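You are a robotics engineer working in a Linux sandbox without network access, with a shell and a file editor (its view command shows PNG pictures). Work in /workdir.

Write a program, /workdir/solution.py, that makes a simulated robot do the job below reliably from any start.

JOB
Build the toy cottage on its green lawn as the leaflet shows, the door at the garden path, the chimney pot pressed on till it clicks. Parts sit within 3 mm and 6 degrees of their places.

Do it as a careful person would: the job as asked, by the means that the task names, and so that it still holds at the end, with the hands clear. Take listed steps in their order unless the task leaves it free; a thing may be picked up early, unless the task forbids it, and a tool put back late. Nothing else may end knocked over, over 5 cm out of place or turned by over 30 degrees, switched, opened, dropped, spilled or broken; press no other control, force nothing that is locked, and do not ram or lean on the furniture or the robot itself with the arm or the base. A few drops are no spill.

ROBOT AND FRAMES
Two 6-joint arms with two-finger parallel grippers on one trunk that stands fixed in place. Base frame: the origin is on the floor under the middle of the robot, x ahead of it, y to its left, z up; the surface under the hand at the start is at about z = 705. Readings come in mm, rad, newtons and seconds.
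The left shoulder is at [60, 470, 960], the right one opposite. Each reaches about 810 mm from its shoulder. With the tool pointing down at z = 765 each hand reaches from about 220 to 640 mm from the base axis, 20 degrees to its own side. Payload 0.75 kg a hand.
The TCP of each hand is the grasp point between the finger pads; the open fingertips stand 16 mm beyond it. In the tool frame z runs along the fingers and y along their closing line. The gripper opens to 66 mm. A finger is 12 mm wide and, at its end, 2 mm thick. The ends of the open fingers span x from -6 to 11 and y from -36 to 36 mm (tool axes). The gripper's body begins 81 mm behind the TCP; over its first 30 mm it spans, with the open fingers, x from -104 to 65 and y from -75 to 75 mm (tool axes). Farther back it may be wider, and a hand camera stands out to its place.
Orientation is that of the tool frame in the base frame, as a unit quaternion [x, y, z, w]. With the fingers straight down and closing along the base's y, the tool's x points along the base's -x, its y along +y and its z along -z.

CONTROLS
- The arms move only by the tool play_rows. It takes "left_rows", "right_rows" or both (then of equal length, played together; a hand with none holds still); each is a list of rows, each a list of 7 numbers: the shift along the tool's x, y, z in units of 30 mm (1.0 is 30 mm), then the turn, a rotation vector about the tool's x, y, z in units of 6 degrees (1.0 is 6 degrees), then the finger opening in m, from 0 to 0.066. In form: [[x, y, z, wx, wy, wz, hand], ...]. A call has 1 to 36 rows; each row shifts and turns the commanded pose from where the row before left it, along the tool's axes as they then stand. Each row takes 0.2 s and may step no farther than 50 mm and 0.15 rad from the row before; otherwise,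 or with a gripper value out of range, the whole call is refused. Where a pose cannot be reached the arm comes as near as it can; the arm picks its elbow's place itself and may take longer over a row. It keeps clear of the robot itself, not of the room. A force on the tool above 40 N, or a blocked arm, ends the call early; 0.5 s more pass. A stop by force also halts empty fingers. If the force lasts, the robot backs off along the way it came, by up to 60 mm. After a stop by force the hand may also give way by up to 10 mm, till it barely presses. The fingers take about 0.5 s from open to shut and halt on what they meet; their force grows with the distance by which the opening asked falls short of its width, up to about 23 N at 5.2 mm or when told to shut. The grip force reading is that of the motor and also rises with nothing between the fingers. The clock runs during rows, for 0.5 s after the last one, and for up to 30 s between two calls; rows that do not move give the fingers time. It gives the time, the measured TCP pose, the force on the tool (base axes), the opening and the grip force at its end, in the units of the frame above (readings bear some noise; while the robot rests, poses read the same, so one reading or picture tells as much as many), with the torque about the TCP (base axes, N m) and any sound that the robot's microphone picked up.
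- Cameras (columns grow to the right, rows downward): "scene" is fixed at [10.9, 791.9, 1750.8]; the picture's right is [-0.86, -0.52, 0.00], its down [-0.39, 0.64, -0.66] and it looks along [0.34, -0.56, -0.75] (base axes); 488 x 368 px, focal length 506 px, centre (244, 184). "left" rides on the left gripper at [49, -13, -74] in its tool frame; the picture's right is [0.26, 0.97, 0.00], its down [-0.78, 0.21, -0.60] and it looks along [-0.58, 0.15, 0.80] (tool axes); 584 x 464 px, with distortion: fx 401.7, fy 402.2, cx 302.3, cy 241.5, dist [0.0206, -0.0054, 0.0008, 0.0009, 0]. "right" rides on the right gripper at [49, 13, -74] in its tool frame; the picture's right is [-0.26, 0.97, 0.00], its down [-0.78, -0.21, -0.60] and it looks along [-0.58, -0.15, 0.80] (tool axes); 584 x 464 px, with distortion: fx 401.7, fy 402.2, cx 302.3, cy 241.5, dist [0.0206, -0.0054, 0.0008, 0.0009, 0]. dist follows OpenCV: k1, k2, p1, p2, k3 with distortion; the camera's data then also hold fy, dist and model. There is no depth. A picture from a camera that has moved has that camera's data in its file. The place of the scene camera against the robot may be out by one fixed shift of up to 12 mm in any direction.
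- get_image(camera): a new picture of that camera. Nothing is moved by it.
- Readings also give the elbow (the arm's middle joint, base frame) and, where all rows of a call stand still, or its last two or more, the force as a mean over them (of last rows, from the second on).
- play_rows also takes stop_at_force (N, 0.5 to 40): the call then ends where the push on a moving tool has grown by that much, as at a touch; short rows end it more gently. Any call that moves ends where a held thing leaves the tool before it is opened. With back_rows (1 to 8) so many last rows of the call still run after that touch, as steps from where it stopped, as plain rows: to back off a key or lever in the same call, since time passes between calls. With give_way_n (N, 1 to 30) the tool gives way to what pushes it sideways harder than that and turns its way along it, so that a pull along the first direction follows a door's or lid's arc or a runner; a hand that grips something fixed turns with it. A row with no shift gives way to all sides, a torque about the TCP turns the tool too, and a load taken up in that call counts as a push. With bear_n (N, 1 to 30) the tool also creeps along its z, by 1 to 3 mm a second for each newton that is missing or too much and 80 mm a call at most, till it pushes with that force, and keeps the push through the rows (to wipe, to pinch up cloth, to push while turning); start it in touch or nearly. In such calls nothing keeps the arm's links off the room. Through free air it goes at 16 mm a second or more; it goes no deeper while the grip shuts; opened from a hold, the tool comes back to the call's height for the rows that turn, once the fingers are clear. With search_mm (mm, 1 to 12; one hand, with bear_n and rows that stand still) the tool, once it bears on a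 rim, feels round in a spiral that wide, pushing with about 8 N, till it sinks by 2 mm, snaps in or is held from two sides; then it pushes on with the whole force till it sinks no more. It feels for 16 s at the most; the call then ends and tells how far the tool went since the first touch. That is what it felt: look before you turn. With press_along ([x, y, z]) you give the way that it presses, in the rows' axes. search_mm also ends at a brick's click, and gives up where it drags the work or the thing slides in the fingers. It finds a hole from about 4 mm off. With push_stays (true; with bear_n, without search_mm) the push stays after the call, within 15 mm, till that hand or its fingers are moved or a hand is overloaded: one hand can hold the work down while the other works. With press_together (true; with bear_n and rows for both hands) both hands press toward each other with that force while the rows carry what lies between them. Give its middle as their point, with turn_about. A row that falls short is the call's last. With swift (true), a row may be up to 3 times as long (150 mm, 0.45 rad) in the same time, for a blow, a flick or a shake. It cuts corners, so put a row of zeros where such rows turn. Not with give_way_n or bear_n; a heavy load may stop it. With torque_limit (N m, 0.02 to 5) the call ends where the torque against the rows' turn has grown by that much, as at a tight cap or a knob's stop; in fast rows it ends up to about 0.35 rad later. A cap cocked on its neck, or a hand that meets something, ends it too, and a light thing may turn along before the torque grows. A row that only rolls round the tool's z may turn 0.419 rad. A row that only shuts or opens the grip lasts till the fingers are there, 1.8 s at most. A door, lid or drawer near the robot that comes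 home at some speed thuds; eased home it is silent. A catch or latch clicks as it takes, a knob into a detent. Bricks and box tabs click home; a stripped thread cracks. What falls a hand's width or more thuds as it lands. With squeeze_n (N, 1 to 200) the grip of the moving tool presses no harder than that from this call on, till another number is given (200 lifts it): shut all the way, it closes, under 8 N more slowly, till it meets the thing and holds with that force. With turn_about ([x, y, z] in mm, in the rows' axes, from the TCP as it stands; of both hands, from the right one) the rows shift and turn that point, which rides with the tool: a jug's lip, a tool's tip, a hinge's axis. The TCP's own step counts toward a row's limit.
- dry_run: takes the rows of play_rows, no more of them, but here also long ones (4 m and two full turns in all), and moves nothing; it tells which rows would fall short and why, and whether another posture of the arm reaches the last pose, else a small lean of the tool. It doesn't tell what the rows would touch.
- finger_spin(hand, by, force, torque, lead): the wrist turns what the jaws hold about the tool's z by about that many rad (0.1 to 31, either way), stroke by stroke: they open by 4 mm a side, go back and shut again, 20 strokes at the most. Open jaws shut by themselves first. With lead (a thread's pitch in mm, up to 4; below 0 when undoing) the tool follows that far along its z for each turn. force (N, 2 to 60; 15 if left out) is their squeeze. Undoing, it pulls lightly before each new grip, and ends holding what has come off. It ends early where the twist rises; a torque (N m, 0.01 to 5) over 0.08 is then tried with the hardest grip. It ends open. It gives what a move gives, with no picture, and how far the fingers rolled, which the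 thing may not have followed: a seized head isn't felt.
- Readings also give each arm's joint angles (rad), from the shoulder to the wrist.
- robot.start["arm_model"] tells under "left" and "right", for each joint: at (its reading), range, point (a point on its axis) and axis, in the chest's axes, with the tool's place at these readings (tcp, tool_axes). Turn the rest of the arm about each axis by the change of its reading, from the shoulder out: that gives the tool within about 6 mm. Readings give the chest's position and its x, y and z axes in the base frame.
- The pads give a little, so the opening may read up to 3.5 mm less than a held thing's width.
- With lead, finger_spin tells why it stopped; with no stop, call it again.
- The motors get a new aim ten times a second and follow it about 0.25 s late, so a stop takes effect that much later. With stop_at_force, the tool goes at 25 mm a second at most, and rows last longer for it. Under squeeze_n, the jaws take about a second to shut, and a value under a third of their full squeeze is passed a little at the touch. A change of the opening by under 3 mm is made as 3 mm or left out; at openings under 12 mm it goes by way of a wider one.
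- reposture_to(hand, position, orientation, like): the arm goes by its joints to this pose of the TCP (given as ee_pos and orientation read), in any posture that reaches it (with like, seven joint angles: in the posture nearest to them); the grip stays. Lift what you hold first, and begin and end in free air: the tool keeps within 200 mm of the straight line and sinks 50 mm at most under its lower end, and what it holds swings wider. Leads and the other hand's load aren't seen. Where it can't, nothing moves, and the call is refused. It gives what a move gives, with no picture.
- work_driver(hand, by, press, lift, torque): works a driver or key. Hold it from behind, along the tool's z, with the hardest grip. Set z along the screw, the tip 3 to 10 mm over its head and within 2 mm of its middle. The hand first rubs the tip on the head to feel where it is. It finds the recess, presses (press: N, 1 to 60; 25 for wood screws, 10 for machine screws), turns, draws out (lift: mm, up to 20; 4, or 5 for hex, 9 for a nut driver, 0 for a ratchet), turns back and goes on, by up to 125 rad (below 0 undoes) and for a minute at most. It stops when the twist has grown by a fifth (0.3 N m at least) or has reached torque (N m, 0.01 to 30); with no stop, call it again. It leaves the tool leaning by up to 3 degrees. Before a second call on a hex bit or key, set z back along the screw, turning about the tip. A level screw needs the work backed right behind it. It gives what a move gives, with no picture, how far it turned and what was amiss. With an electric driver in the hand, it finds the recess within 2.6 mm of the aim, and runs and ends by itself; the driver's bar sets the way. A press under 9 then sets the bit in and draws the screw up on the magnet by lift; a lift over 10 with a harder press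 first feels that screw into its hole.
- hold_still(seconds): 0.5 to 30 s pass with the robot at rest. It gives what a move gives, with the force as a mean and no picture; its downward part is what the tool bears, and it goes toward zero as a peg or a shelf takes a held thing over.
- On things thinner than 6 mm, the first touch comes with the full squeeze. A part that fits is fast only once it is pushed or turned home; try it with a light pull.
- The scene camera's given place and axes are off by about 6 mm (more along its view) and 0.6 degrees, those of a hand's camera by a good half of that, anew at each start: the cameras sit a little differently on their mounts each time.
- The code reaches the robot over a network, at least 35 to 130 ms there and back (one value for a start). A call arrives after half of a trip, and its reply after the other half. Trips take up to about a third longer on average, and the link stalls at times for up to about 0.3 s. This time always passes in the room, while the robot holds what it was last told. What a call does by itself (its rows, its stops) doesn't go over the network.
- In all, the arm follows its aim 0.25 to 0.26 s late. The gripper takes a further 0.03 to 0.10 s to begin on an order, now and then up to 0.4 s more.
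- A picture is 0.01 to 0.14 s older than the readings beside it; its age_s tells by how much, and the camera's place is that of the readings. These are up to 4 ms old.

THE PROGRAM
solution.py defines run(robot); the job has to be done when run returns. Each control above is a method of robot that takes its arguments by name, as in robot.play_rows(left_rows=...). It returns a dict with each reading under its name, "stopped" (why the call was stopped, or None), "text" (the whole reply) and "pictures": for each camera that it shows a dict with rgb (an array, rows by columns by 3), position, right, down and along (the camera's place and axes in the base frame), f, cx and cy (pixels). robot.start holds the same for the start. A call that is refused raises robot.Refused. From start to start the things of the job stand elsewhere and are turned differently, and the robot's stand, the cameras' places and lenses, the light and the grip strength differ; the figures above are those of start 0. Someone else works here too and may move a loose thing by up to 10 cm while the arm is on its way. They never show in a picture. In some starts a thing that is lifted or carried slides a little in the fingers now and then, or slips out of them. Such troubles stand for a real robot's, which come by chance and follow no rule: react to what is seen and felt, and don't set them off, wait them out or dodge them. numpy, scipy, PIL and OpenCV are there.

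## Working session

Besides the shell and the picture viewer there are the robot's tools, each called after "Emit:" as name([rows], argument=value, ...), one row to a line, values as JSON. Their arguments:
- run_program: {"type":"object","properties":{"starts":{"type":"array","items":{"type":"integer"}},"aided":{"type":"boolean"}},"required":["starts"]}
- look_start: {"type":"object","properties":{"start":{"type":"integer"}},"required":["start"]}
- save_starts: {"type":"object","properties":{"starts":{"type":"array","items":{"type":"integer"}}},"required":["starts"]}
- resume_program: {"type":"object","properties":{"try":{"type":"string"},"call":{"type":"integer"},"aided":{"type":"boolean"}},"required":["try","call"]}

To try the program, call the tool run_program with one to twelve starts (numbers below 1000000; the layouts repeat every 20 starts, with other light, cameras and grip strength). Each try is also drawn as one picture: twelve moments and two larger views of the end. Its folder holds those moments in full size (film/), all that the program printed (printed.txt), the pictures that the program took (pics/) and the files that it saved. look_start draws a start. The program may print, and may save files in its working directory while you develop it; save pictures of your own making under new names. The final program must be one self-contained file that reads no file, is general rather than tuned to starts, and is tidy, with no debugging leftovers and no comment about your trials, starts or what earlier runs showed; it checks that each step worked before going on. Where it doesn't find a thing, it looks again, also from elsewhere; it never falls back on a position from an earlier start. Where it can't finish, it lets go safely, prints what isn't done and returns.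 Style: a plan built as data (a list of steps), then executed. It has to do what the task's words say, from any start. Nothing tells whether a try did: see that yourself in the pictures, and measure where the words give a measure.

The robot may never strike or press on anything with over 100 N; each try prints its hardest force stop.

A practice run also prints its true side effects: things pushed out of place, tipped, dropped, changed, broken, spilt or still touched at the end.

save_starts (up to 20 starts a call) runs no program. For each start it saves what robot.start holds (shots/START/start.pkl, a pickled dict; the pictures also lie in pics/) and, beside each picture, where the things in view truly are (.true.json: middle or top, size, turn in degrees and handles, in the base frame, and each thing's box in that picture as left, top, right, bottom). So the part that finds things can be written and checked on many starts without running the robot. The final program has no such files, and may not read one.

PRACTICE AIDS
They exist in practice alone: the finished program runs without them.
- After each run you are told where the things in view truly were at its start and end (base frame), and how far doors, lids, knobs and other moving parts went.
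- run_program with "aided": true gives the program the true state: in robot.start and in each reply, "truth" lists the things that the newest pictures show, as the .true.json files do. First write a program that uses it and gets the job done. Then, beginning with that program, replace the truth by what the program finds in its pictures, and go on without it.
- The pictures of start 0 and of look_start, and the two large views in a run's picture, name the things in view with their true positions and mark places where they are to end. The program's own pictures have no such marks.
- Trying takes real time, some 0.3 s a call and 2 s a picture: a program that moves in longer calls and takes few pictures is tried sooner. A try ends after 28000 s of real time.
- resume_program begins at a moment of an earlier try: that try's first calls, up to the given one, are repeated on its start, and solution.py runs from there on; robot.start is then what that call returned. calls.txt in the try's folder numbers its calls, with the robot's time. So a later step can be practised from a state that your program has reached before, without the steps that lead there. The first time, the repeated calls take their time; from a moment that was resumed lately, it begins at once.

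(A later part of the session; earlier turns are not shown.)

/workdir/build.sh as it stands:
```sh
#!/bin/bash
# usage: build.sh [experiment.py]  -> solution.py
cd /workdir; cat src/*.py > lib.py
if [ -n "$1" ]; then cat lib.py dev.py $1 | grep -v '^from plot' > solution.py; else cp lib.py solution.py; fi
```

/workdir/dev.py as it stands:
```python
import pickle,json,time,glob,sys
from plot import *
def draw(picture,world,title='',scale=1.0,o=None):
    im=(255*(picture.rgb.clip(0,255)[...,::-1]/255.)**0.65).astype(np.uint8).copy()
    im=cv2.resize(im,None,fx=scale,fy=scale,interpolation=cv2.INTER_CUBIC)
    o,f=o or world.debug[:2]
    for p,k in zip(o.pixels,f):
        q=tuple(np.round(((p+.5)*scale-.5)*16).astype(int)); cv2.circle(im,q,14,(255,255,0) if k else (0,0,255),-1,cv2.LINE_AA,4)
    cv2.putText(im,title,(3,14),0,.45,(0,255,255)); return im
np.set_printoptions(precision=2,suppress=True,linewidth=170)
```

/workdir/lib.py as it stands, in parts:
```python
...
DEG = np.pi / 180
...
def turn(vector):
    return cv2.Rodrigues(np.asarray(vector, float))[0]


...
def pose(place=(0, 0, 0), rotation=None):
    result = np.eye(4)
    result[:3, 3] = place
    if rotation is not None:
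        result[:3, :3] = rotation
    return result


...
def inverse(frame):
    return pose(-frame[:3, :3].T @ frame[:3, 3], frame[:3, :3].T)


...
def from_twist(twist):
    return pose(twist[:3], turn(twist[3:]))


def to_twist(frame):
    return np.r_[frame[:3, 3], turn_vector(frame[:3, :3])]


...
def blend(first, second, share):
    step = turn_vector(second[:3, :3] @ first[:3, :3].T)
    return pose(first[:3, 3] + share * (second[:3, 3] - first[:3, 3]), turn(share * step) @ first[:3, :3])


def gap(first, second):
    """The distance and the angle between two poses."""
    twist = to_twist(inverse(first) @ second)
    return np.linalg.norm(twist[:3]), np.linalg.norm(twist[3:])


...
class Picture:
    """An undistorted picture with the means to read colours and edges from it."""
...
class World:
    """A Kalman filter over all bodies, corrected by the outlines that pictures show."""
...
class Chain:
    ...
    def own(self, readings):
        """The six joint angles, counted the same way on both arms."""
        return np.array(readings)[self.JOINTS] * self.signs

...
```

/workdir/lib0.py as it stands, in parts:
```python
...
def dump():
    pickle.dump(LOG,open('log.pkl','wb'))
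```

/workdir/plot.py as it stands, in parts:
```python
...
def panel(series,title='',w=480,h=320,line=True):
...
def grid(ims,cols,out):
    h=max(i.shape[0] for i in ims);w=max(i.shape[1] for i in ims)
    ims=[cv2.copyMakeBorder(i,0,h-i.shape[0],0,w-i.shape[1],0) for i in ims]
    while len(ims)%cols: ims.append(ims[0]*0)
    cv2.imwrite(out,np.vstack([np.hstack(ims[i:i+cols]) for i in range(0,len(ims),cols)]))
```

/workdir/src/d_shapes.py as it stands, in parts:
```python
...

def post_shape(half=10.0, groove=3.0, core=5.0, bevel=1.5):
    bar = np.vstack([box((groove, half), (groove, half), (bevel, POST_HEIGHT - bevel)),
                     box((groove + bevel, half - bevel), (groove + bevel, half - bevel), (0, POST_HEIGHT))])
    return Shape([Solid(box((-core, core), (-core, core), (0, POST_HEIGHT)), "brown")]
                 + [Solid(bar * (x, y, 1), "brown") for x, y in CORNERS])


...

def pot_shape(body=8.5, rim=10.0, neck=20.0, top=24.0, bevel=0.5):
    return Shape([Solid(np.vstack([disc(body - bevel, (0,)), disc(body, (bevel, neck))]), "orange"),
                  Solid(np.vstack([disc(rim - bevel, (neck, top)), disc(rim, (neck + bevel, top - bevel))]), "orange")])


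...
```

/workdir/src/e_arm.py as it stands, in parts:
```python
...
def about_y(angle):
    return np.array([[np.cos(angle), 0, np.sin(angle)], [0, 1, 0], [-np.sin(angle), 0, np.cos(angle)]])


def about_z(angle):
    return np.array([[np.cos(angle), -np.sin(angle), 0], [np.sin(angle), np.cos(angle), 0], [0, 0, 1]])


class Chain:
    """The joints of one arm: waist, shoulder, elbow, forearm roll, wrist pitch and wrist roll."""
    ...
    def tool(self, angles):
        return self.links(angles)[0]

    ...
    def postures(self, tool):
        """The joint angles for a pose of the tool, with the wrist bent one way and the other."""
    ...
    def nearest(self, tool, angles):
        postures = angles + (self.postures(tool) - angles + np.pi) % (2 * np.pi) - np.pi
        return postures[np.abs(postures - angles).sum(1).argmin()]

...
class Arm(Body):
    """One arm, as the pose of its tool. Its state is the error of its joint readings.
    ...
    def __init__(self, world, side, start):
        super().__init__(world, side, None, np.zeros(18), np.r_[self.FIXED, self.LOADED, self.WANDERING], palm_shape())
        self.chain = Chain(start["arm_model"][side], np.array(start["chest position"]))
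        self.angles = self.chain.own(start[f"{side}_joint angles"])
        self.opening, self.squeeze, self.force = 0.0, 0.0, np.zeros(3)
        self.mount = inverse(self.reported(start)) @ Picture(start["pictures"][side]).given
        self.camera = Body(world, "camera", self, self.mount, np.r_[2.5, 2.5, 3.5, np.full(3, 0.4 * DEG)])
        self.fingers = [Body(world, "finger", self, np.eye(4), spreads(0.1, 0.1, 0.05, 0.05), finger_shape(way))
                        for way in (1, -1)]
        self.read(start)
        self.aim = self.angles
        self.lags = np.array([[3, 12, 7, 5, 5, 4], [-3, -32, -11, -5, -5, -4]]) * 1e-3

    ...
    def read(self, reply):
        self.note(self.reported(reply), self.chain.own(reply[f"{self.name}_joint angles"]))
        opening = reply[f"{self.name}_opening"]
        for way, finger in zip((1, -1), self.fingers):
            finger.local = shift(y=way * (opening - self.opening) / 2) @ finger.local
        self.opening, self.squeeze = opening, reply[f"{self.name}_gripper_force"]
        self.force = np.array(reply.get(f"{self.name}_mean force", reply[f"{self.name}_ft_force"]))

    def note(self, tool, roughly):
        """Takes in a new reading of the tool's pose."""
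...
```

View /workdir/v/m1.png

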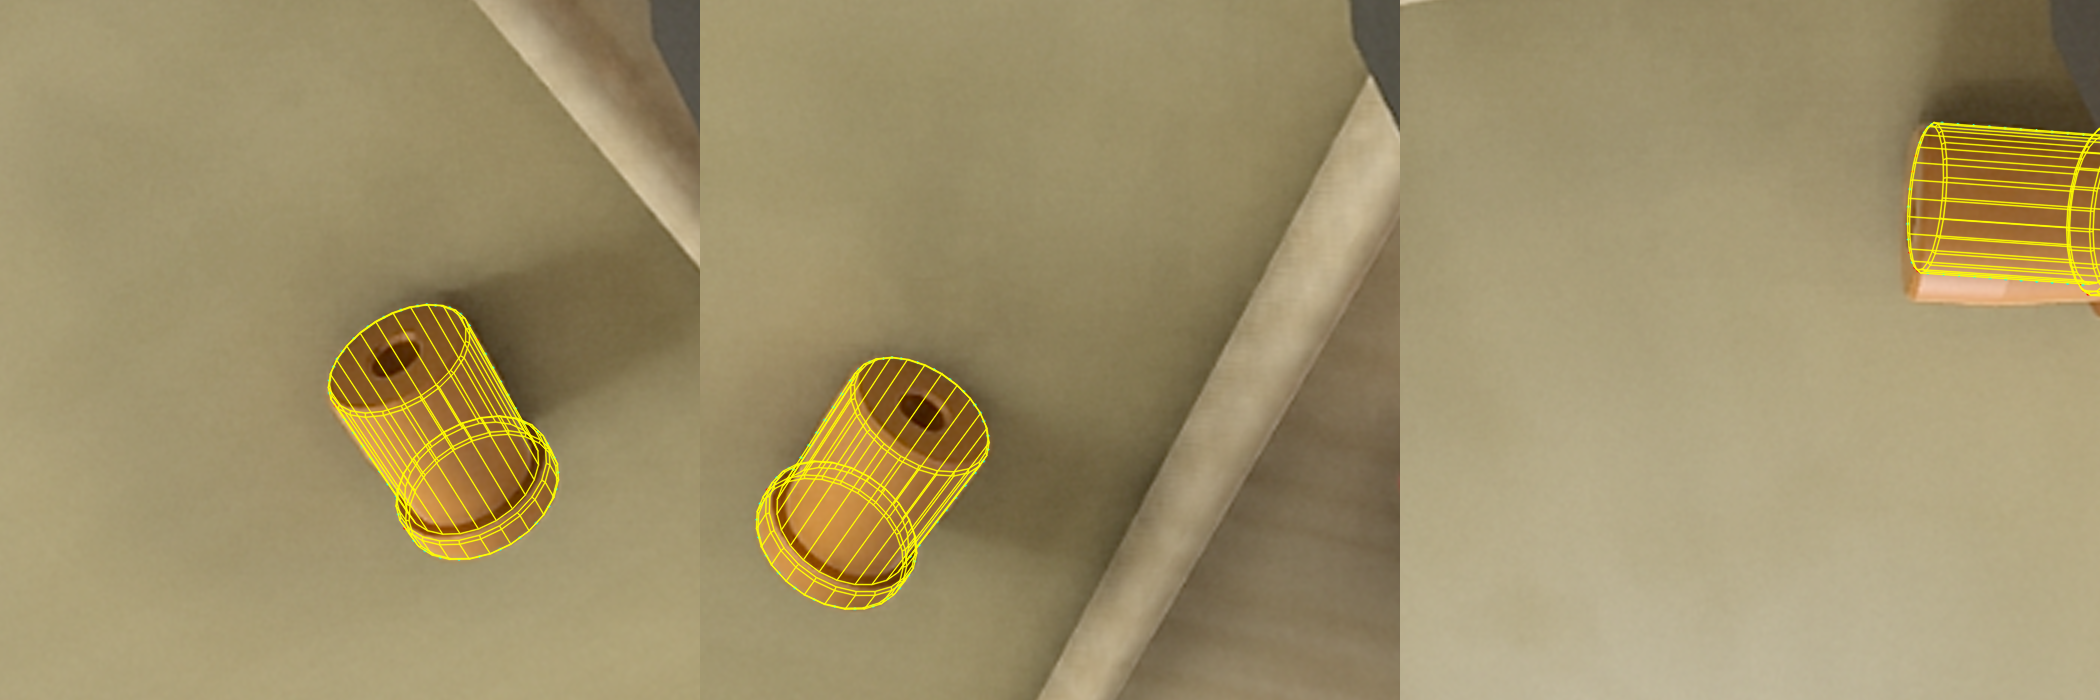

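View /workdir/v/m2.png

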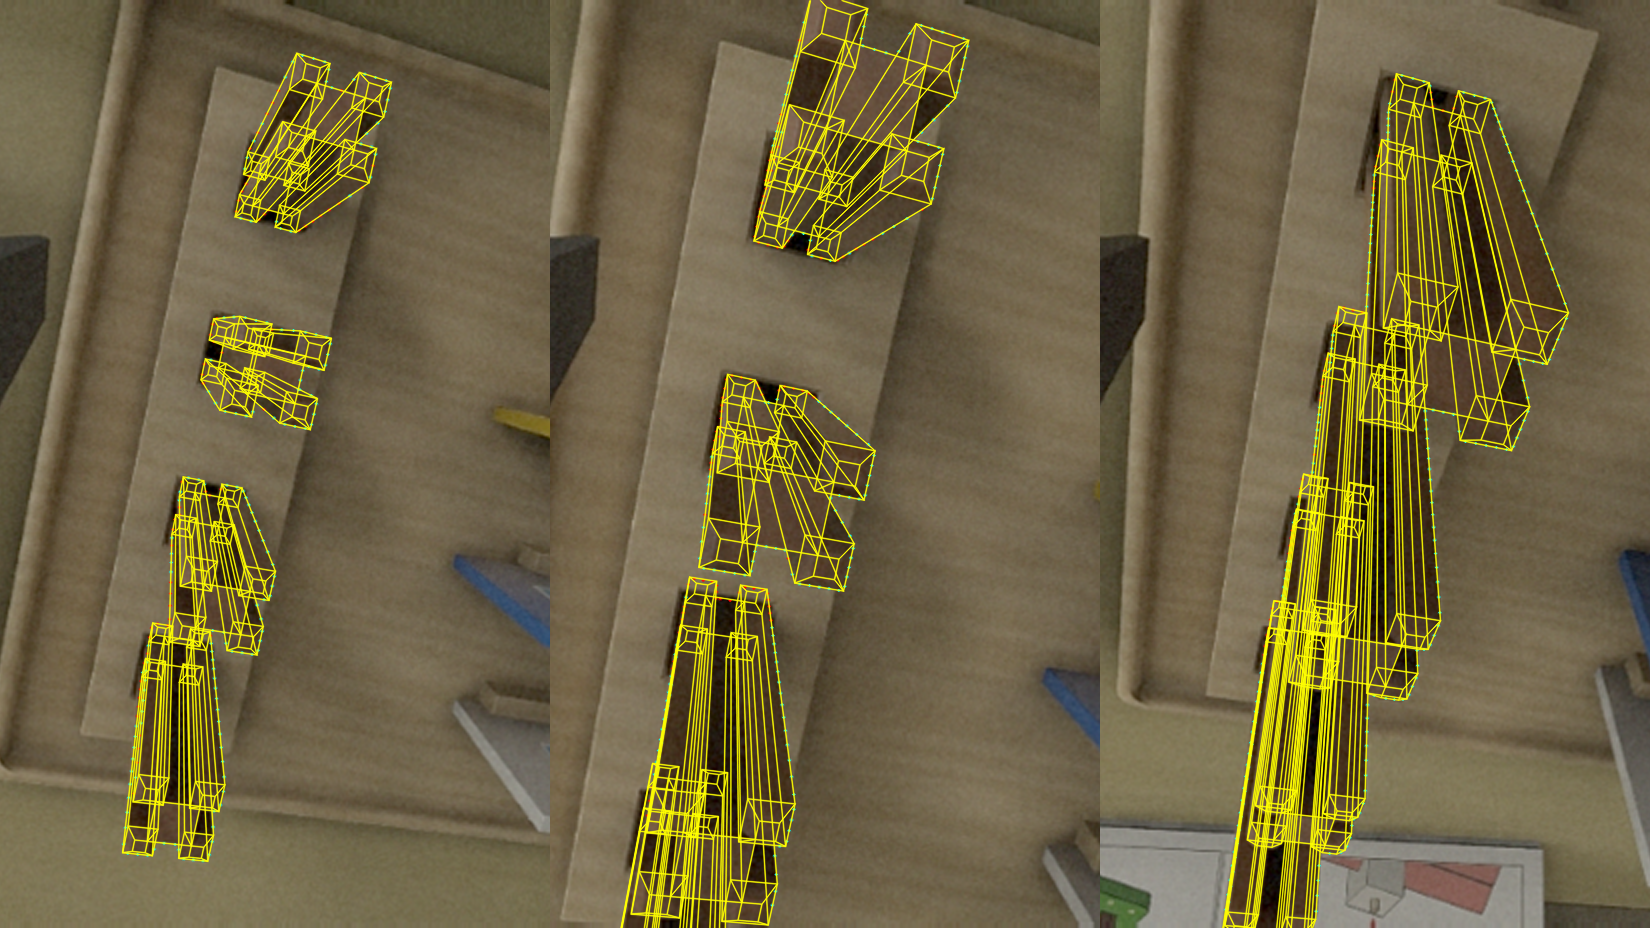

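```bash
cd /workdir; sed -i 's/def pot_shape(body=8.5, rim=10.0, neck=20.0/def pot_shape(body=8.9, rim=10.0, neck=20.0/; s/core=5.0, bevel=1.5/core=5.0, bevel=1.8/' src/d_shapes.py; cat > src/f_rig.py <<'E'


# ---------------------------------------------------------------- moving and looking

class Rig:
    """The robot: moves its arms against their friction, and keeps the world up to date."""

    def __init__(self, robot):
        self.robot, self.world = robot, World()
        self.left, self.right = self.arms = [Arm(self.world, side, robot.start) for side in ("left", "right")]

    def call(self, control, **arguments):
        reply = getattr(self.robot, control)(**arguments)
        for arm in self.arms:
            arm.read(reply)
        return reply

    def play(self, arm, aims, still=0, **options):
        """Sends the arm's command through these joint angles."""
        tools = [arm.chain.tool(aim) for aim in [arm.aim, *aims]]
        rows = []
        for first, last in zip(tools, tools[1:]):
            far, angle = gap(first, last)
            count = int(max(far / 45, angle / 0.14)) + 1
            stages = [blend(first, last, k / count) for k in range(count + 1)]
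            rows += [to_twist(inverse(a) @ b) / np.repeat([30, 6 * DEG], 3) for a, b in zip(stages, stages[1:])]
        rows = [[*map(float, row), arm.asked / 1000] for row in rows + [np.zeros(6)] * still]
        arm.aim = aims[-1] if len(aims) else arm.aim
        for first in range(0, len(rows), 36):
            reply = self.call("play_rows", **{f"{arm.name}_rows": rows[first:first + 36]}, **options)
        return reply

    def steer(self, arm, goals, still=3, **options):
        """Leads the joints through these readings, making up for the lag that friction gives them."""
        start = last = arm.angles
        lag, aims, ways = arm.aim - arm.angles, [], np.zeros(6)
        for goal in goals:
            moving = np.abs(goal - last) > 4e-4
            ways = np.where(moving, np.sign(goal - last), ways)
            needed = np.where(moving, np.where(ways > 0, *arm.lags), lag)
            if np.abs(needed - lag).max() > 0.01:
                aims.append(last + needed)
            lag, last = needed, np.where(moving, goal, last)
            aims.append(last + lag)
        reply = self.play(arm, aims, still, **options)
        for joint in np.flatnonzero(ways):
            side = int(ways[joint] < 0)
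            found = arm.aim[joint] - arm.angles[joint]
            moved = (arm.angles[joint] - start[joint]) * ways[joint] > 1e-3 or len(goals) > 1
            if moved or (found - arm.lags[side, joint]) * ways[joint] > 0:
                arm.lags[side, joint] = found
        return reply

    def picture(self, arm):
        picture = Picture(self.robot.get_image(camera=arm.name)["pictures"][arm.name])
        arm.note(picture.given @ inverse(arm.mount), arm.angles)
        return picture
E
sed -i 's/        self.aim = self.angles$/        self.aim, self.asked = self.angles, 66.0/' src/e_arm.py
cat > ex5.py <<'E'
DOWN=np.diag([-1.,1,-1])
def run(robot):
    rig=Rig(robot);L,R=rig.arms; rng=np.random.default_rng(0); REC=[]
    def rep(arm,T,like=None):
        q=arm.chain.postures(T)[0 if like is None else like]
        full=np.zeros(7); full[Chain.JOINTS]=q*arm.chain.signs
        t0=rig.robot.hold_still(seconds=.5)['clock']
        r=rig.call('reposture_to',hand=arm.name,position=list(map(float,T[:3,3])),orientation=list(map(float,Rotation.from_matrix(T[:3,:3]).as_quat())),like=list(map(float,full)))
        print('rep t %.1f'%(r['clock']-t0),r['stopped'],'q',q,'lag',(q-arm.angles)*1e3); arm.aim=q; return r
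    r=rep(R,pose((350,-350,950),DOWN)); print(r['text'][:300])
    for T,like in ((pose((400,60,900),about_z(-.9)@about_y(-.4)@DOWN@about_z(np.pi*.9)),0),(pose((330,330,900),about_y(-1.0)@DOWN@about_z(2.5)),1),(pose((400,250,900),about_x(-.6)@DOWN),0),(pose((420,20,880),about_z(-.9)@about_y(-.55)@DOWN@about_z(.5)),0)):
        rep(L,T,like); a=L.angles; rig.play(L,[],3); print(' zero rows',(L.angles-a)*1e3)
        T=L.chain.tool(L.angles)
        for k in range(7):
            size=[6,3,3,1,1,.5,.5][k]
            G=T@from_twist(rng.normal(size=6)*np.repeat([size,size*.004],3)); errs=[]
            for it in range(3):
                a,aim=L.angles,L.aim; goal=L.chain.nearest(G,L.angles); r=rig.steer(L,[goal]); REC.append((a,aim,goal,L.aim,L.angles,r['clock']))
                errs.append(gap(G,L.chain.tool(L.angles)))
            print(size,np.array(errs).T[0],np.array(errs).T[1]/DEG,'lags',(L.lags*1e3).round().astype(int).tolist()); T=G
    pickle.dump(REC,open('rec.pkl','wb'))
def about_x(a): return turn((a,0,0))
E
./build.sh ex5.py
```

```text
(no output)
```

Emit:
run_program(starts=[1], aided=true)

```text
start 1: the program ran to its end; ended at 153 s after 98 calls; force stops 0; side effects: none; picture: runs/006_start1/film.png
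truly, at the start (base frame, mm): cottage lawn middle [355.0, 84.0, 716.0], turned -83.0 degrees; grooved corner post middle [253.0, 271.0, 760.0], turned -93.0 degrees; grooved corner post middle [305.0, 268.0, 760.0], turned -93.0 degrees; grooved corner post middle [357.0, 266.0, 760.0], turned -93.0 degrees; grooved corner post middle [409.0, 263.0, 760.0], turned -93.0 degrees; cottage blue window panel middle [365.0, 406.0, 748.0], turned -93.0 degrees; cottage short side panel middle [257.0, 411.0, 748.0], turned -93.0 degrees; cottage short side panel middle [419.0, 403.0, 748.0], turned -93.0 degrees; cottage yellow door panel middle [311.0, 408.0, 748.0], turned -93.0 degrees; cottage roof middle [305.0, -269.0, 752.0], turned 138.0 degrees; chimney pot middle [347.0, -426.0, 714.0], turned 89.0 degrees; wooden play tray middle [336.0, 362.0, 716.0], turned -93.0 degrees; blue stacking ring middle [535.0, -170.0, 714.0], turned -90.0 degrees; wooden play tray middle [314.0, -242.0, 712.0], turned -88.0 degrees; green stacking ring middle [615.0, -115.0, 714.0], turned -90.0 degrees; leaflet middle [655.0, 186.0, 838.0], turned -87.0 degrees
truly, at the end (base frame, mm): cottage lawn middle [355.0, 84.0, 716.0], turned -83.0 degrees; grooved corner post middle [253.0, 271.0, 760.0], turned -93.0 degrees; grooved corner post middle [305.0, 268.0, 760.0], turned -93.0 degrees; grooved corner post middle [357.0, 266.0, 760.0], turned -93.0 degrees; grooved corner post middle [409.0, 263.0, 760.0], turned -93.0 degrees; cottage blue window panel middle [365.0, 406.0, 748.0], turned -93.0 degrees; cottage short side panel middle [257.0, 411.0, 748.0], turned -93.0 degrees; cottage short side panel middle [419.0, 403.0, 748.0], turned -93.0 degrees; cottage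 yellow door panel middle [311.0, 408.0, 748.0], turned -93.0 degrees; cottage roof middle [305.0, -269.0, 752.0], turned 138.0 degrees; chimney pot middle [347.0, -426.0, 714.0], turned 89.0 degrees; wooden play tray middle [314.0, -242.0, 712.0], turned -88.0 degrees; blue stacking ring middle [535.0, -170.0, 714.0], turned -90.0 degrees; green stacking ring middle [615.0, -115.0, 714.0], turned -90.0 degrees; leaflet middle [655.0, 186.0, 838.0], turned -87.0 degrees; green hexagon block middle [558.0, -399.0, 724.0], turned -39.0 degrees
-40, -9, 2, -2, -10]]
0.5 [1.23 2.28 0.83] [0.37 0.57 0.29] lags [[4, -4, -3, 5, 3, 1], [-5, -40, -12, -1, -9, -6]]
rep t 3.0 None q [ 0.94 -0.13  2.74  1.36 -0.77 -3.14] lag [    0.09   -24.76     5.33  3130.14 -1543.65 -3133.14]
 zero rows [-0.19 -5.44  1.07  2.63 -3.2  -3.79]
6 [0.54 1.45 1.53] [0.18 0.14 0.33] lags [[2, -4, 0, 2, 6, -8], [-4, -40, -12, 4, -9, -6]]
3 [4.19 1.23 0.63] [0.81 0.43 0.09] lags [[3, -2, -1, 2, 2, -9], [-3, -23, -9, 6, -4, 0]]
3 [1.15 1.35 1.73] [0.2  0.59 0.2 ] lags [[2, 1, 0, -4, 8, 16], [-3, -14, -9, -10, -4, 9]]
1 [0.87 0.5  1.91] [0.66 0.56 0.35] lags [[-2, 1, -1, 10, 8, -3], [-1, -16, -10, 4, -4, -11]]
1 [1.8  1.38 1.76] [0.46 0.32 0.48] lags [[-2, 1, -1, 10, 6, -1], [-2, -20, -10, 2, -4, -11]]
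0.5 [2.39 1.55 1.86] [0.74 0.75 0.53] lags [[-7, -4, -1, -1, -5, -1], [-2, -20, -9, -3, -1, -1]]
0.5 [1.09 1.3  0.84] [0.48 0.45 0.51] lags [[-1, -4, -2, 5, 7, -3], [-2, -18, -10, 4, 0, -6]]
rep t 3.8 None q [ 0.31  0.19  2.02  0.76  0.89 -0.18] lag [ -2.75  -4.41 -10.24   9.07   0.98  -4.25]
 zero rows [-0.89  1.44 -2.49  1.44  2.89  1.4 ]
6 [0.61 0.93 0.55] [0.21 0.18 0.14] lags [[-1, -4, -1, 3, 7, 1], [-2, -20, -9, -1, 0, -2]]
3 [0.91 1.08 1.47] [0.24 0.33 0.52] lags [[0, -6, 1, 4, 6, 1], [-3, -21, -9, 5, -2, -4]]
3 [4.15 1.13 1.26] [0.97 0.41 0.12] lags [[3, -4, 0, 5, 0, 1], [0, -31, -8, 5, -5, -2]]
1 [0.63 0.48 0.91] [0.31 0.31 0.18] lags [[4, -2, 0, 5, 2, 3], [-1, -31, -10, 2, -7, -5]]
1 [1.44 1.54 0.86] [0.17 0.06 0.48] lags [[1, -6, -3, 5, 3, 5], [0, -32, -9, 1, 4, -3]]
0.5 [1.01 1.57 0.81] [0.55 0.34 0.46] lags [[1, -3, -2, 8, 5, 2], [-2, -32, -10, 1, -1, -6]]
0.5 [0.78 0.86 1.06] [0.37 0.4  0.47] lags [[0, -4, -2, 1, 5, 0], [-1, -32, -10, 2, 0, 1]]
rep t 1.6 None q [ 0.89  0.54  1.51  0.01  0.55 -0.51] lag [  2.46  -4.77 -15.08  -2.98  -7.06  -6.46]
 zero rows [ 0.22  1.84 -1.81 -0.22 -3.87 -2.56]
6 [4.08 3.7  0.94] [0.43 0.59 0.29] lags [[3, -4, -1, -5, 5, 0], [0, -44, -9, 0, -3, 4]]
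3 [2.67 1.17 2.11] [0.56 0.16 0.34] lags [[3, -5, 2, 3, 1, 0], [-2, -44, -8, 0, -8, -1]]
3 [4.48 1.28 0.79] [0.56 0.43 0.18] lags [[3, -11, 4, -2, 1, 12], [-2, -49, -7, -7, -8, 0]]
1 [0.86 0.46 2.6 ] [0.14 0.11 0.89] lags [[2, -9, 7, -5, 1, 5], [-1, -50, -9, 1, 3, 4]]
1 [2.48 2.32 4.3 ] [0.37 0.28 0.79] lags [[2, -7, 2, 4, 1, -2], [-1, -45, -10, 1, -3, -6]]
0.5 [1.49 1.43 1.47] [0.32 0.29 0.59] lags [[2, -1, 2, 4, 4, -11], [-1, -42, -14, 10, -6, -6]]
0.5 [2.04 3.12 2.33] [0.39 0.3  0.15] lags [[2, -2, -7, 1, -9, 0], [-3, -42, -5, 5, 5, 0]]
```

```bash
cd /workdir; python3 - <<'E'
import pickle,numpy as np
from plot import *
np.set_printoptions(precision=1,suppress=True,linewidth=200)
R=pickle.load(open('runs/006_start1/rec.pkl','rb'))
a0,aim0,goal,aim1,a1=[np.array([r[i] for r in R])*1e3 for i in range(5)]
for j in (0,1,2,4):
    print('joint',j)
    for k in range(63,84): print('  want %6.1f daim %6.1f moved %6.1f lag0 %6.1f lag1 %6.1f'%(goal[k,j]-a0[k,j],aim1[k,j]-aim0[k,j],a1[k,j]-a0[k,j],aim0[k,j]-a0[k,j],aim1[k,j]-a1[k,j]))
E
sed -n 1,30p plot.py
```

```text
joint 0
  want    9.8 daim    7.3 moved    4.6 lag0    2.2 lag1    4.9
  want    5.2 daim    5.2 moved    7.1 lag0    4.9 lag1    3.1
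  want   -1.9 daim   -6.1 moved   -2.5 lag0    3.1 lag1   -0.5
  want   -9.0 daim   -9.0 moved   -7.9 lag0   -0.5 lag1   -1.5
  want   -1.1 daim   -1.1 moved    0.0 lag0   -1.5 lag1   -2.6
  want   -1.1 daim   -1.1 moved   -1.5 lag0   -2.6 lag1   -2.2
  want    0.1 daim    0.0 moved   -1.6 lag0   -2.2 lag1   -0.6
  want    1.7 daim    5.4 moved    1.7 lag0   -0.6 lag1    3.1
  want    0.1 daim    0.0 moved   -0.7 lag0    3.1 lag1    3.8
  want    0.6 daim   -0.1 moved    1.5 lag0    3.8 lag1    2.1
  want   -1.0 daim   -5.3 moved   -1.8 lag0    2.1 lag1   -1.4
  want    0.8 daim    4.4 moved    1.3 lag0   -1.4 lag1    1.7
  want    0.4 daim    0.4 moved    0.1 lag0    1.7 lag1    2.0
  want    0.3 daim    0.0 moved    0.4 lag0    2.0 lag1    1.6
  want   -0.1 daim    0.0 moved    1.0 lag0    1.6 lag1    0.6
  want    0.8 daim    2.2 moved    0.7 lag0    0.6 lag1    2.1
  want    0.1 daim    0.0 moved    0.4 lag0    2.1 lag1    1.7
  want   -0.3 daim    0.0 moved    2.1 lag0    1.7 lag1   -0.4
  want   -1.9 daim   -2.9 moved    0.1 lag0   -0.4 lag1   -3.4
  want   -2.0 daim   -2.0 moved   -2.0 lag0   -3.4 lag1   -3.3
  want    0.1 daim    0.0 moved   -0.2 lag0   -3.3 lag1   -3.1
joint 1
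  want   -6.8 daim  -31.8 moved    0.0 lag0   -6.6 lag1  -38.5
  want   -6.8 daim   -6.8 moved   -0.3 lag0  -38.5 lag1  -45.0
  want   -6.5 daim   -6.5 moved   -7.1 lag0  -45.0 lag1  -44.3
  want    9.3 daim   49.6 moved   10.0 lag0  -44.3 lag1   -4.7
  want   -0.6 daim  -40.3 moved   -0.6 lag0   -4.7 lag1  -44.4
  want   -0.0 daim    0.0 moved   -0.6 lag0  -44.4 lag1  -43.8
  want   20.8 daim   59.9 moved   26.8 lag0  -43.8 lag1  -10.6
  want   -6.0 daim  -39.7 moved   -3.4 lag0  -10.6 lag1  -46.9
  want   -2.5 daim   -2.5 moved   -0.1 lag0  -46.9 lag1  -49.3
  want   -9.9 daim   -9.9 moved   -8.9 lag0  -49.3 lag1  -50.3
  want   -1.0 daim   -1.0 moved   -1.8 lag0  -50.3 lag1  -49.5
  want    0.8 daim   39.7 moved   -0.6 lag0  -49.5 lag1   -9.3
  want   -0.9 daim  -41.2 moved   -5.5 lag0   -9.3 lag1  -45.0
  want    4.5 daim   40.2 moved    0.9 lag0  -45.0 lag1   -5.7
  want    3.6 daim    3.6 moved    5.0 lag0   -5.7 lag1   -7.1
  want   -4.0 daim  -41.9 moved   -6.8 lag0   -7.1 lag1  -42.2
  want    2.9 daim   37.9 moved   -0.5 lag0  -42.2 lag1   -3.7
  want    3.4 daim    3.4 moved    1.1 lag0   -3.7 lag1   -1.4
  want    5.3 daim    5.3 moved    5.8 lag0   -1.4 lag1   -1.9
  want   -0.5 daim  -40.8 moved   -0.2 lag0   -1.9 lag1  -42.4
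  want   -0.2 daim    0.0 moved   -0.7 lag0  -42.4 lag1  -41.7
joint 2
  want   -1.6 daim    1.6 moved   -2.4 lag0  -13.3 lag1   -9.2
  want    0.8 daim    8.5 moved   -0.9 lag0   -9.2 lag1    0.2
  want    1.7 daim    1.7 moved    2.9 lag0    0.2 lag1   -1.1
  want  -26.9 daim  -35.1 moved  -23.7 lag0   -1.1 lag1  -12.5
  want   -3.3 daim   -3.3 moved   -8.2 lag0  -12.5 lag1   -7.5
  want    4.9 daim   11.4 moved    2.2 lag0   -7.5 lag1    1.7
  want  -47.6 daim  -56.8 moved  -45.4 lag0    1.7 lag1   -9.8
  want   -2.2 daim   -2.2 moved   -5.2 lag0   -9.8 lag1   -6.8
  want    2.9 daim   11.5 moved    0.9 lag0   -6.8 lag1    3.8
  want   11.3 daim   11.3 moved    6.4 lag0    3.8 lag1    8.6
  want    4.8 daim    4.8 moved    6.2 lag0    8.6 lag1    7.2
  want   -1.4 daim  -15.4 moved    1.2 lag0    7.2 lag1   -9.4
  want   -1.4 daim   -1.4 moved    0.0 lag0   -9.4 lag1  -10.8
  want   -1.4 daim   -1.4 moved   -2.7 lag0  -10.8 lag1   -9.5
  want    1.3 daim   18.0 moved    6.4 lag0   -9.5 lag1    2.1
  want   -1.6 daim  -13.2 moved   -0.4 lag0    2.1 lag1  -10.7
  want   -1.1 daim   -1.1 moved    1.3 lag0  -10.7 lag1  -13.1
  want   -2.4 daim   -2.4 moved   -1.4 lag0  -13.1 lag1  -14.1
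  want   -3.7 daim   -3.7 moved   -1.0 lag0  -14.1 lag1  -16.8
  want   -2.7 daim   -2.7 moved  -14.5 lag0  -16.8 lag1   -5.0
  want   11.8 daim   18.9 moved   21.0 lag0   -5.0 lag1   -7.1
joint 4
  want  -25.3 daim  -22.6 moved  -25.6 lag0   -3.2 lag1   -0.1
  want    0.3 daim    0.0 moved    5.2 lag0   -0.1 lag1   -5.4
  want   -4.9 daim    0.3 moved   -2.1 lag0   -5.4 lag1   -3.0
  want   34.8 daim   43.3 moved   38.9 lag0   -3.0 lag1    1.4
  want   -4.1 daim   -8.5 moved    3.5 lag0    1.4 lag1  -10.6
  want   -7.6 daim   -7.6 moved  -10.3 lag0  -10.6 lag1   -8.0
  want   39.1 daim   48.5 moved   39.0 lag0   -8.0 lag1    1.5
  want    0.1 daim    0.0 moved    7.3 lag0    1.5 lag1   -5.8
  want   -7.2 daim   -9.4 moved   -7.5 lag0   -5.8 lag1   -7.7
  want   -4.4 daim   -4.4 moved    0.9 lag0   -7.7 lag1  -13.0
  want   -5.3 daim   -5.3 moved   -4.9 lag0  -13.0 lag1  -13.4
  want   -0.4 daim   -0.4 moved  -16.6 lag0  -13.4 lag1    2.7
  want   16.2 daim   14.9 moved   16.2 lag0    2.7 lag1    1.4
  want   -0.1 daim    0.0 moved    2.6 lag0    1.4 lag1   -1.2
  want   -2.7 daim    1.2 moved    3.0 lag0   -1.2 lag1   -3.0
  want   -8.1 daim   -8.1 moved   -2.7 lag0   -3.0 lag1   -8.4
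  want   -5.4 daim   -5.4 moved   -8.3 lag0   -8.4 lag1   -5.5
  want    2.9 daim    9.8 moved    0.3 lag0   -5.5 lag1    4.0
  want    2.5 daim    2.5 moved    1.7 lag0    4.0 lag1    4.8
  want    0.8 daim    0.8 moved   14.4 lag0    4.8 lag1   -8.8
  want  -13.6 daim  -10.3 moved  -24.1 lag0   -8.8 lag1    4.9
import cv2,numpy as np
COL=[(200,0,0),(0,0,220),(0,150,0),(0,150,220),(180,0,180),(120,120,0),(0,0,0)]
def panel(series,title='',w=480,h=320,line=True):
    im=np.full((h,w,3),255,np.uint8)
    X=np.concatenate([np.asarray(s[0],float) for s in series]);Y=np.concatenate([np.asarray(s[1],float) for s in series])
    x0,x1,y0,y1=np.nanmin(X),np.nanmax(X)+1e-9,np.nanmin(Y),np.nanmax(Y)+1e-9
    f=lambda x,y:(int(45+(x-x0)/(x1-x0)*(w-55)),int(h-20-(y-y0)/(y1-y0)*(h-40)))
    for t in np.linspace(0,1,5):
        y=y0+t*(y1-y0);cv2.line(im,f(x0,y),f(x1,y),(225,)*3);cv2.putText(im,'%.3g'%y,(0,f(x0,y)[1]),0,.35,(0,0,0))
        x=x0+t*(x1-x0);cv2.line(im,f(x,y0),f(x,y1),(225,)*3);cv2.putText(im,'%.3g'%x,(f(x,y0)[0]-15,h-5),0,.35,(0,0,0))
    if y0<0<y1: cv2.line(im,f(x0,0),f(x1,0),(150,)*3)
    for k,(x,y) in enumerate(series):
        P=[f(a,b) for a,b in zip(x,y) if np.isfinite(b)]
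        for p in P: cv2.circle(im,p,2,COL[k%7],-1)
        if line:
            for p,q in zip(P,P[1:]): cv2.line(im,p,q,COL[k%7],1,cv2.LINE_AA)
    cv2.putText(im,title,(50,13),0,.45,(0,0,0));return im
def grid(ims,cols,out):
    h=max(i.shape[0] for i in ims);w=max(i.shape[1] for i in ims)
    ims=[cv2.copyMakeBorder(i,0,h-i.shape[0],0,w-i.shape[1],0) for i in ims]
    while len(ims)%cols: ims.append(ims[0]*0)
    cv2.imwrite(out,np.vstack([np.hstack(ims[i:i+cols]) for i in range(0,len(ims),cols)]))
```

```bash
cd /workdir; ls runs/006_start1; sed -n 75,80p runs/006_start1/calls.txt | cut -c1-400; head -c 900 runs/006_start1/printed.txt; cat > ex6.py <<'E'
DOWN=np.diag([-1.,1,-1])
def run(robot):
    rig=Rig(robot);L,R=rig.arms; rng=np.random.default_rng(0); REC=[]
    def rep(arm,T,like=None):
        q=arm.chain.postures(T)[0 if like is None else like]
        full=np.zeros(7); full[Chain.JOINTS]=q*arm.chain.signs
        r=rig.call('reposture_to',hand=arm.name,position=list(map(float,T[:3,3])),orientation=list(map(float,Rotation.from_matrix(T[:3,:3]).as_quat())),like=list(map(float,full)))
        arm.aim=q; return r
    def log(r,tag): REC.append((tag,r['clock'],L.aim.copy(),L.angles.copy(),L.chain.own(r['left_joint angles']),np.array(r['left_ee_pos']),np.array(r['left_orientation']),np.array(r['left_elbow']),L.force))
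    rep(R,pose((350,-350,950),DOWN))
    log(rep(L,pose((400,40,880),about_z(-.9)@about_y(-.4)@DOWN@about_z(.5))),'rep')
    amp=np.array([8,40,18,14,14,12])*1e-3; q0=L.aim
    for k in range(4): log(rig.play(L,[],2),'rest')
    n=10
    for s in list(np.arange(1,n+1)/n)+list(1-np.arange(1,2*n+1)/n)+list(-1+np.arange(1,2*n+1)/n):
        log(rig.play(L,[q0+amp*s],1),'step'); log(rig.play(L,[],2),'rest')
    pickle.dump(REC,open('rec.pkl','wb'))
E
./build.sh ex6.py
```

```text
calls.txt
film
film.png
pics
printed.txt
rec.pkl
solution.py
75 118.0 s hold_still
76 119.6 s reposture_to
77 120.8 s play_rows
78 122.5 s play_rows
79 123.9 s play_rows
80 125.3 s play_rows
rep t 2.6 None q [-0.39 -0.08  2.04 -0.    1.18 -0.39] lag [  1.3  -27.79  -0.98  -0.08   2.78  -2.67]
clock: 3.7
left_ee_pos: [368.9, 374.5, 1018.1]
left_orientation: [0.001, 1.0, 0.002, -0.004]
left_ft_force: [1.6, 0.8, 1.2]
left_moment: [0.07, 0.3, -0.03]
left_opening: 65.9
left_gripper_force: 0.0
left_joint angles: [0.3, -0.101, 0.0, 1.829, -0.002, 1.424, 0.298]
left_elbow: [87.0, 461.0, 1264.0]

rep t 3.2 None q [ 0.87  0.44  1.55  0.01  0.75 -2.86] lag [  3.85  -5.89 -11.16  -2.73  -9.25  -0.54]
 zero rows [ 0.51 -0.12 -0.01 -1.64 -1.89  0.9 ]
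6 [10.09  6.4   3.04] [1.21 0.66 0.41] lags [[0, -6, 1, 5, 5, -6], [-2, -46, -11, 6, -2, -5]]
3 [3.11 0.97 1.06] [0.3  0.23 0.46] lags [[2, -6, 0, 0, 5, 7], [-5, -44, -10, -4, -3, -3]]
3 [0.96 1.17 0.39] [0.2  0.23 0.15] lags [[0, -6, -2, 6, 5, 0], [-3, -43, -10, -4, -6, -10]]
1 [2.04 0.62 3.26] [0.47 0.26 0.79] lags [[0, -6, -2, -3, -1, 4], 
```

Emit:
run_program(starts=[1], aided=true)

```text
start 1: the program ran to its end; ended at 112 s after 106 calls; force stops 0; side effects: none; picture: runs/007_start1/film.png
truly, at the start (base frame, mm): cottage lawn middle [355.0, 84.0, 716.0], turned -83.0 degrees; grooved corner post middle [253.0, 271.0, 760.0], turned -93.0 degrees; grooved corner post middle [305.0, 268.0, 760.0], turned -93.0 degrees; grooved corner post middle [357.0, 266.0, 760.0], turned -93.0 degrees; grooved corner post middle [409.0, 263.0, 760.0], turned -93.0 degrees; cottage blue window panel middle [365.0, 406.0, 748.0], turned -93.0 degrees; cottage short side panel middle [257.0, 411.0, 748.0], turned -93.0 degrees; cottage short side panel middle [419.0, 403.0, 748.0], turned -93.0 degrees; cottage yellow door panel middle [311.0, 408.0, 748.0], turned -93.0 degrees; cottage roof middle [305.0, -269.0, 752.0], turned 138.0 degrees; chimney pot middle [347.0, -426.0, 714.0], turned 89.0 degrees; wooden play tray middle [336.0, 362.0, 716.0], turned -93.0 degrees; blue stacking ring middle [535.0, -170.0, 714.0], turned -90.0 degrees; wooden play tray middle [314.0, -242.0, 712.0], turned -88.0 degrees; green stacking ring middle [615.0, -115.0, 714.0], turned -90.0 degrees; leaflet middle [655.0, 186.0, 838.0], turned -87.0 degrees
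truly, at the end (base frame, mm): cottage lawn middle [355.0, 84.0, 716.0], turned -83.0 degrees; grooved corner post middle [253.0, 271.0, 760.0], turned -93.0 degrees; grooved corner post middle [305.0, 268.0, 760.0], turned -93.0 degrees; grooved corner post middle [409.0, 263.0, 760.0], turned -93.0 degrees; cottage blue window panel middle [365.0, 406.0, 748.0], turned -93.0 degrees; cottage short side panel middle [257.0, 411.0, 748.0], turned -93.0 degrees; cottage short side panel middle [419.0, 403.0, 748.0], turned -93.0 degrees; cottage yellow door panel middle [311.0, 408.0, 748.0], turned -93.0 degrees; cottage roof middle [305.0, -269.0, 752.0], turned 138.0 degrees; chimney pot middle [347.0, -426.0, 714.0], turned 89.0 degrees; wooden play tray middle [314.0, -242.0, 712.0], turned -88.0 degrees; blue stacking ring middle [535.0, -170.0, 714.0], turned -90.0 degrees; leaflet middle [655.0, 186.0, 838.0], turned -87.0 degrees; green hexagon block middle [558.0, -399.0, 724.0], turned -39.0 degrees; blue cylinder block middle [558.0, -293.0, 724.0], turned -73.0 degrees; green stacking ring middle [615.0, -115.0, 714.0], turned -90.0 degrees
```

```bash
cd /workdir; cat > t18.py <<'E'
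from fit import *
R=pickle.load(open(sys.argv[1]+'/rec.pkl','rb'))
t,aim,q,qr,p,o,el=[np.array([r[i] for r in R]) for i in range(1,8)]
ims=[panel([(t,(aim[:,j]-aim[0,j])*1e3),(t,(q[:,j]-aim[0,j])*1e3),(t,(qr[:,j]-aim[0,j])*1e3)],'joint %d: aim(blue) ik(red) reading(green)'%j,660,400) for j in range(6)]
ims+=[panel([(t,p[:,j]-p[0,j])],'p%d'%j,660,400) for j in range(3)]
grid(ims,3,'v/m1.png')
E
python3 t18.py runs/007_start1
```

```text
(no output)
```

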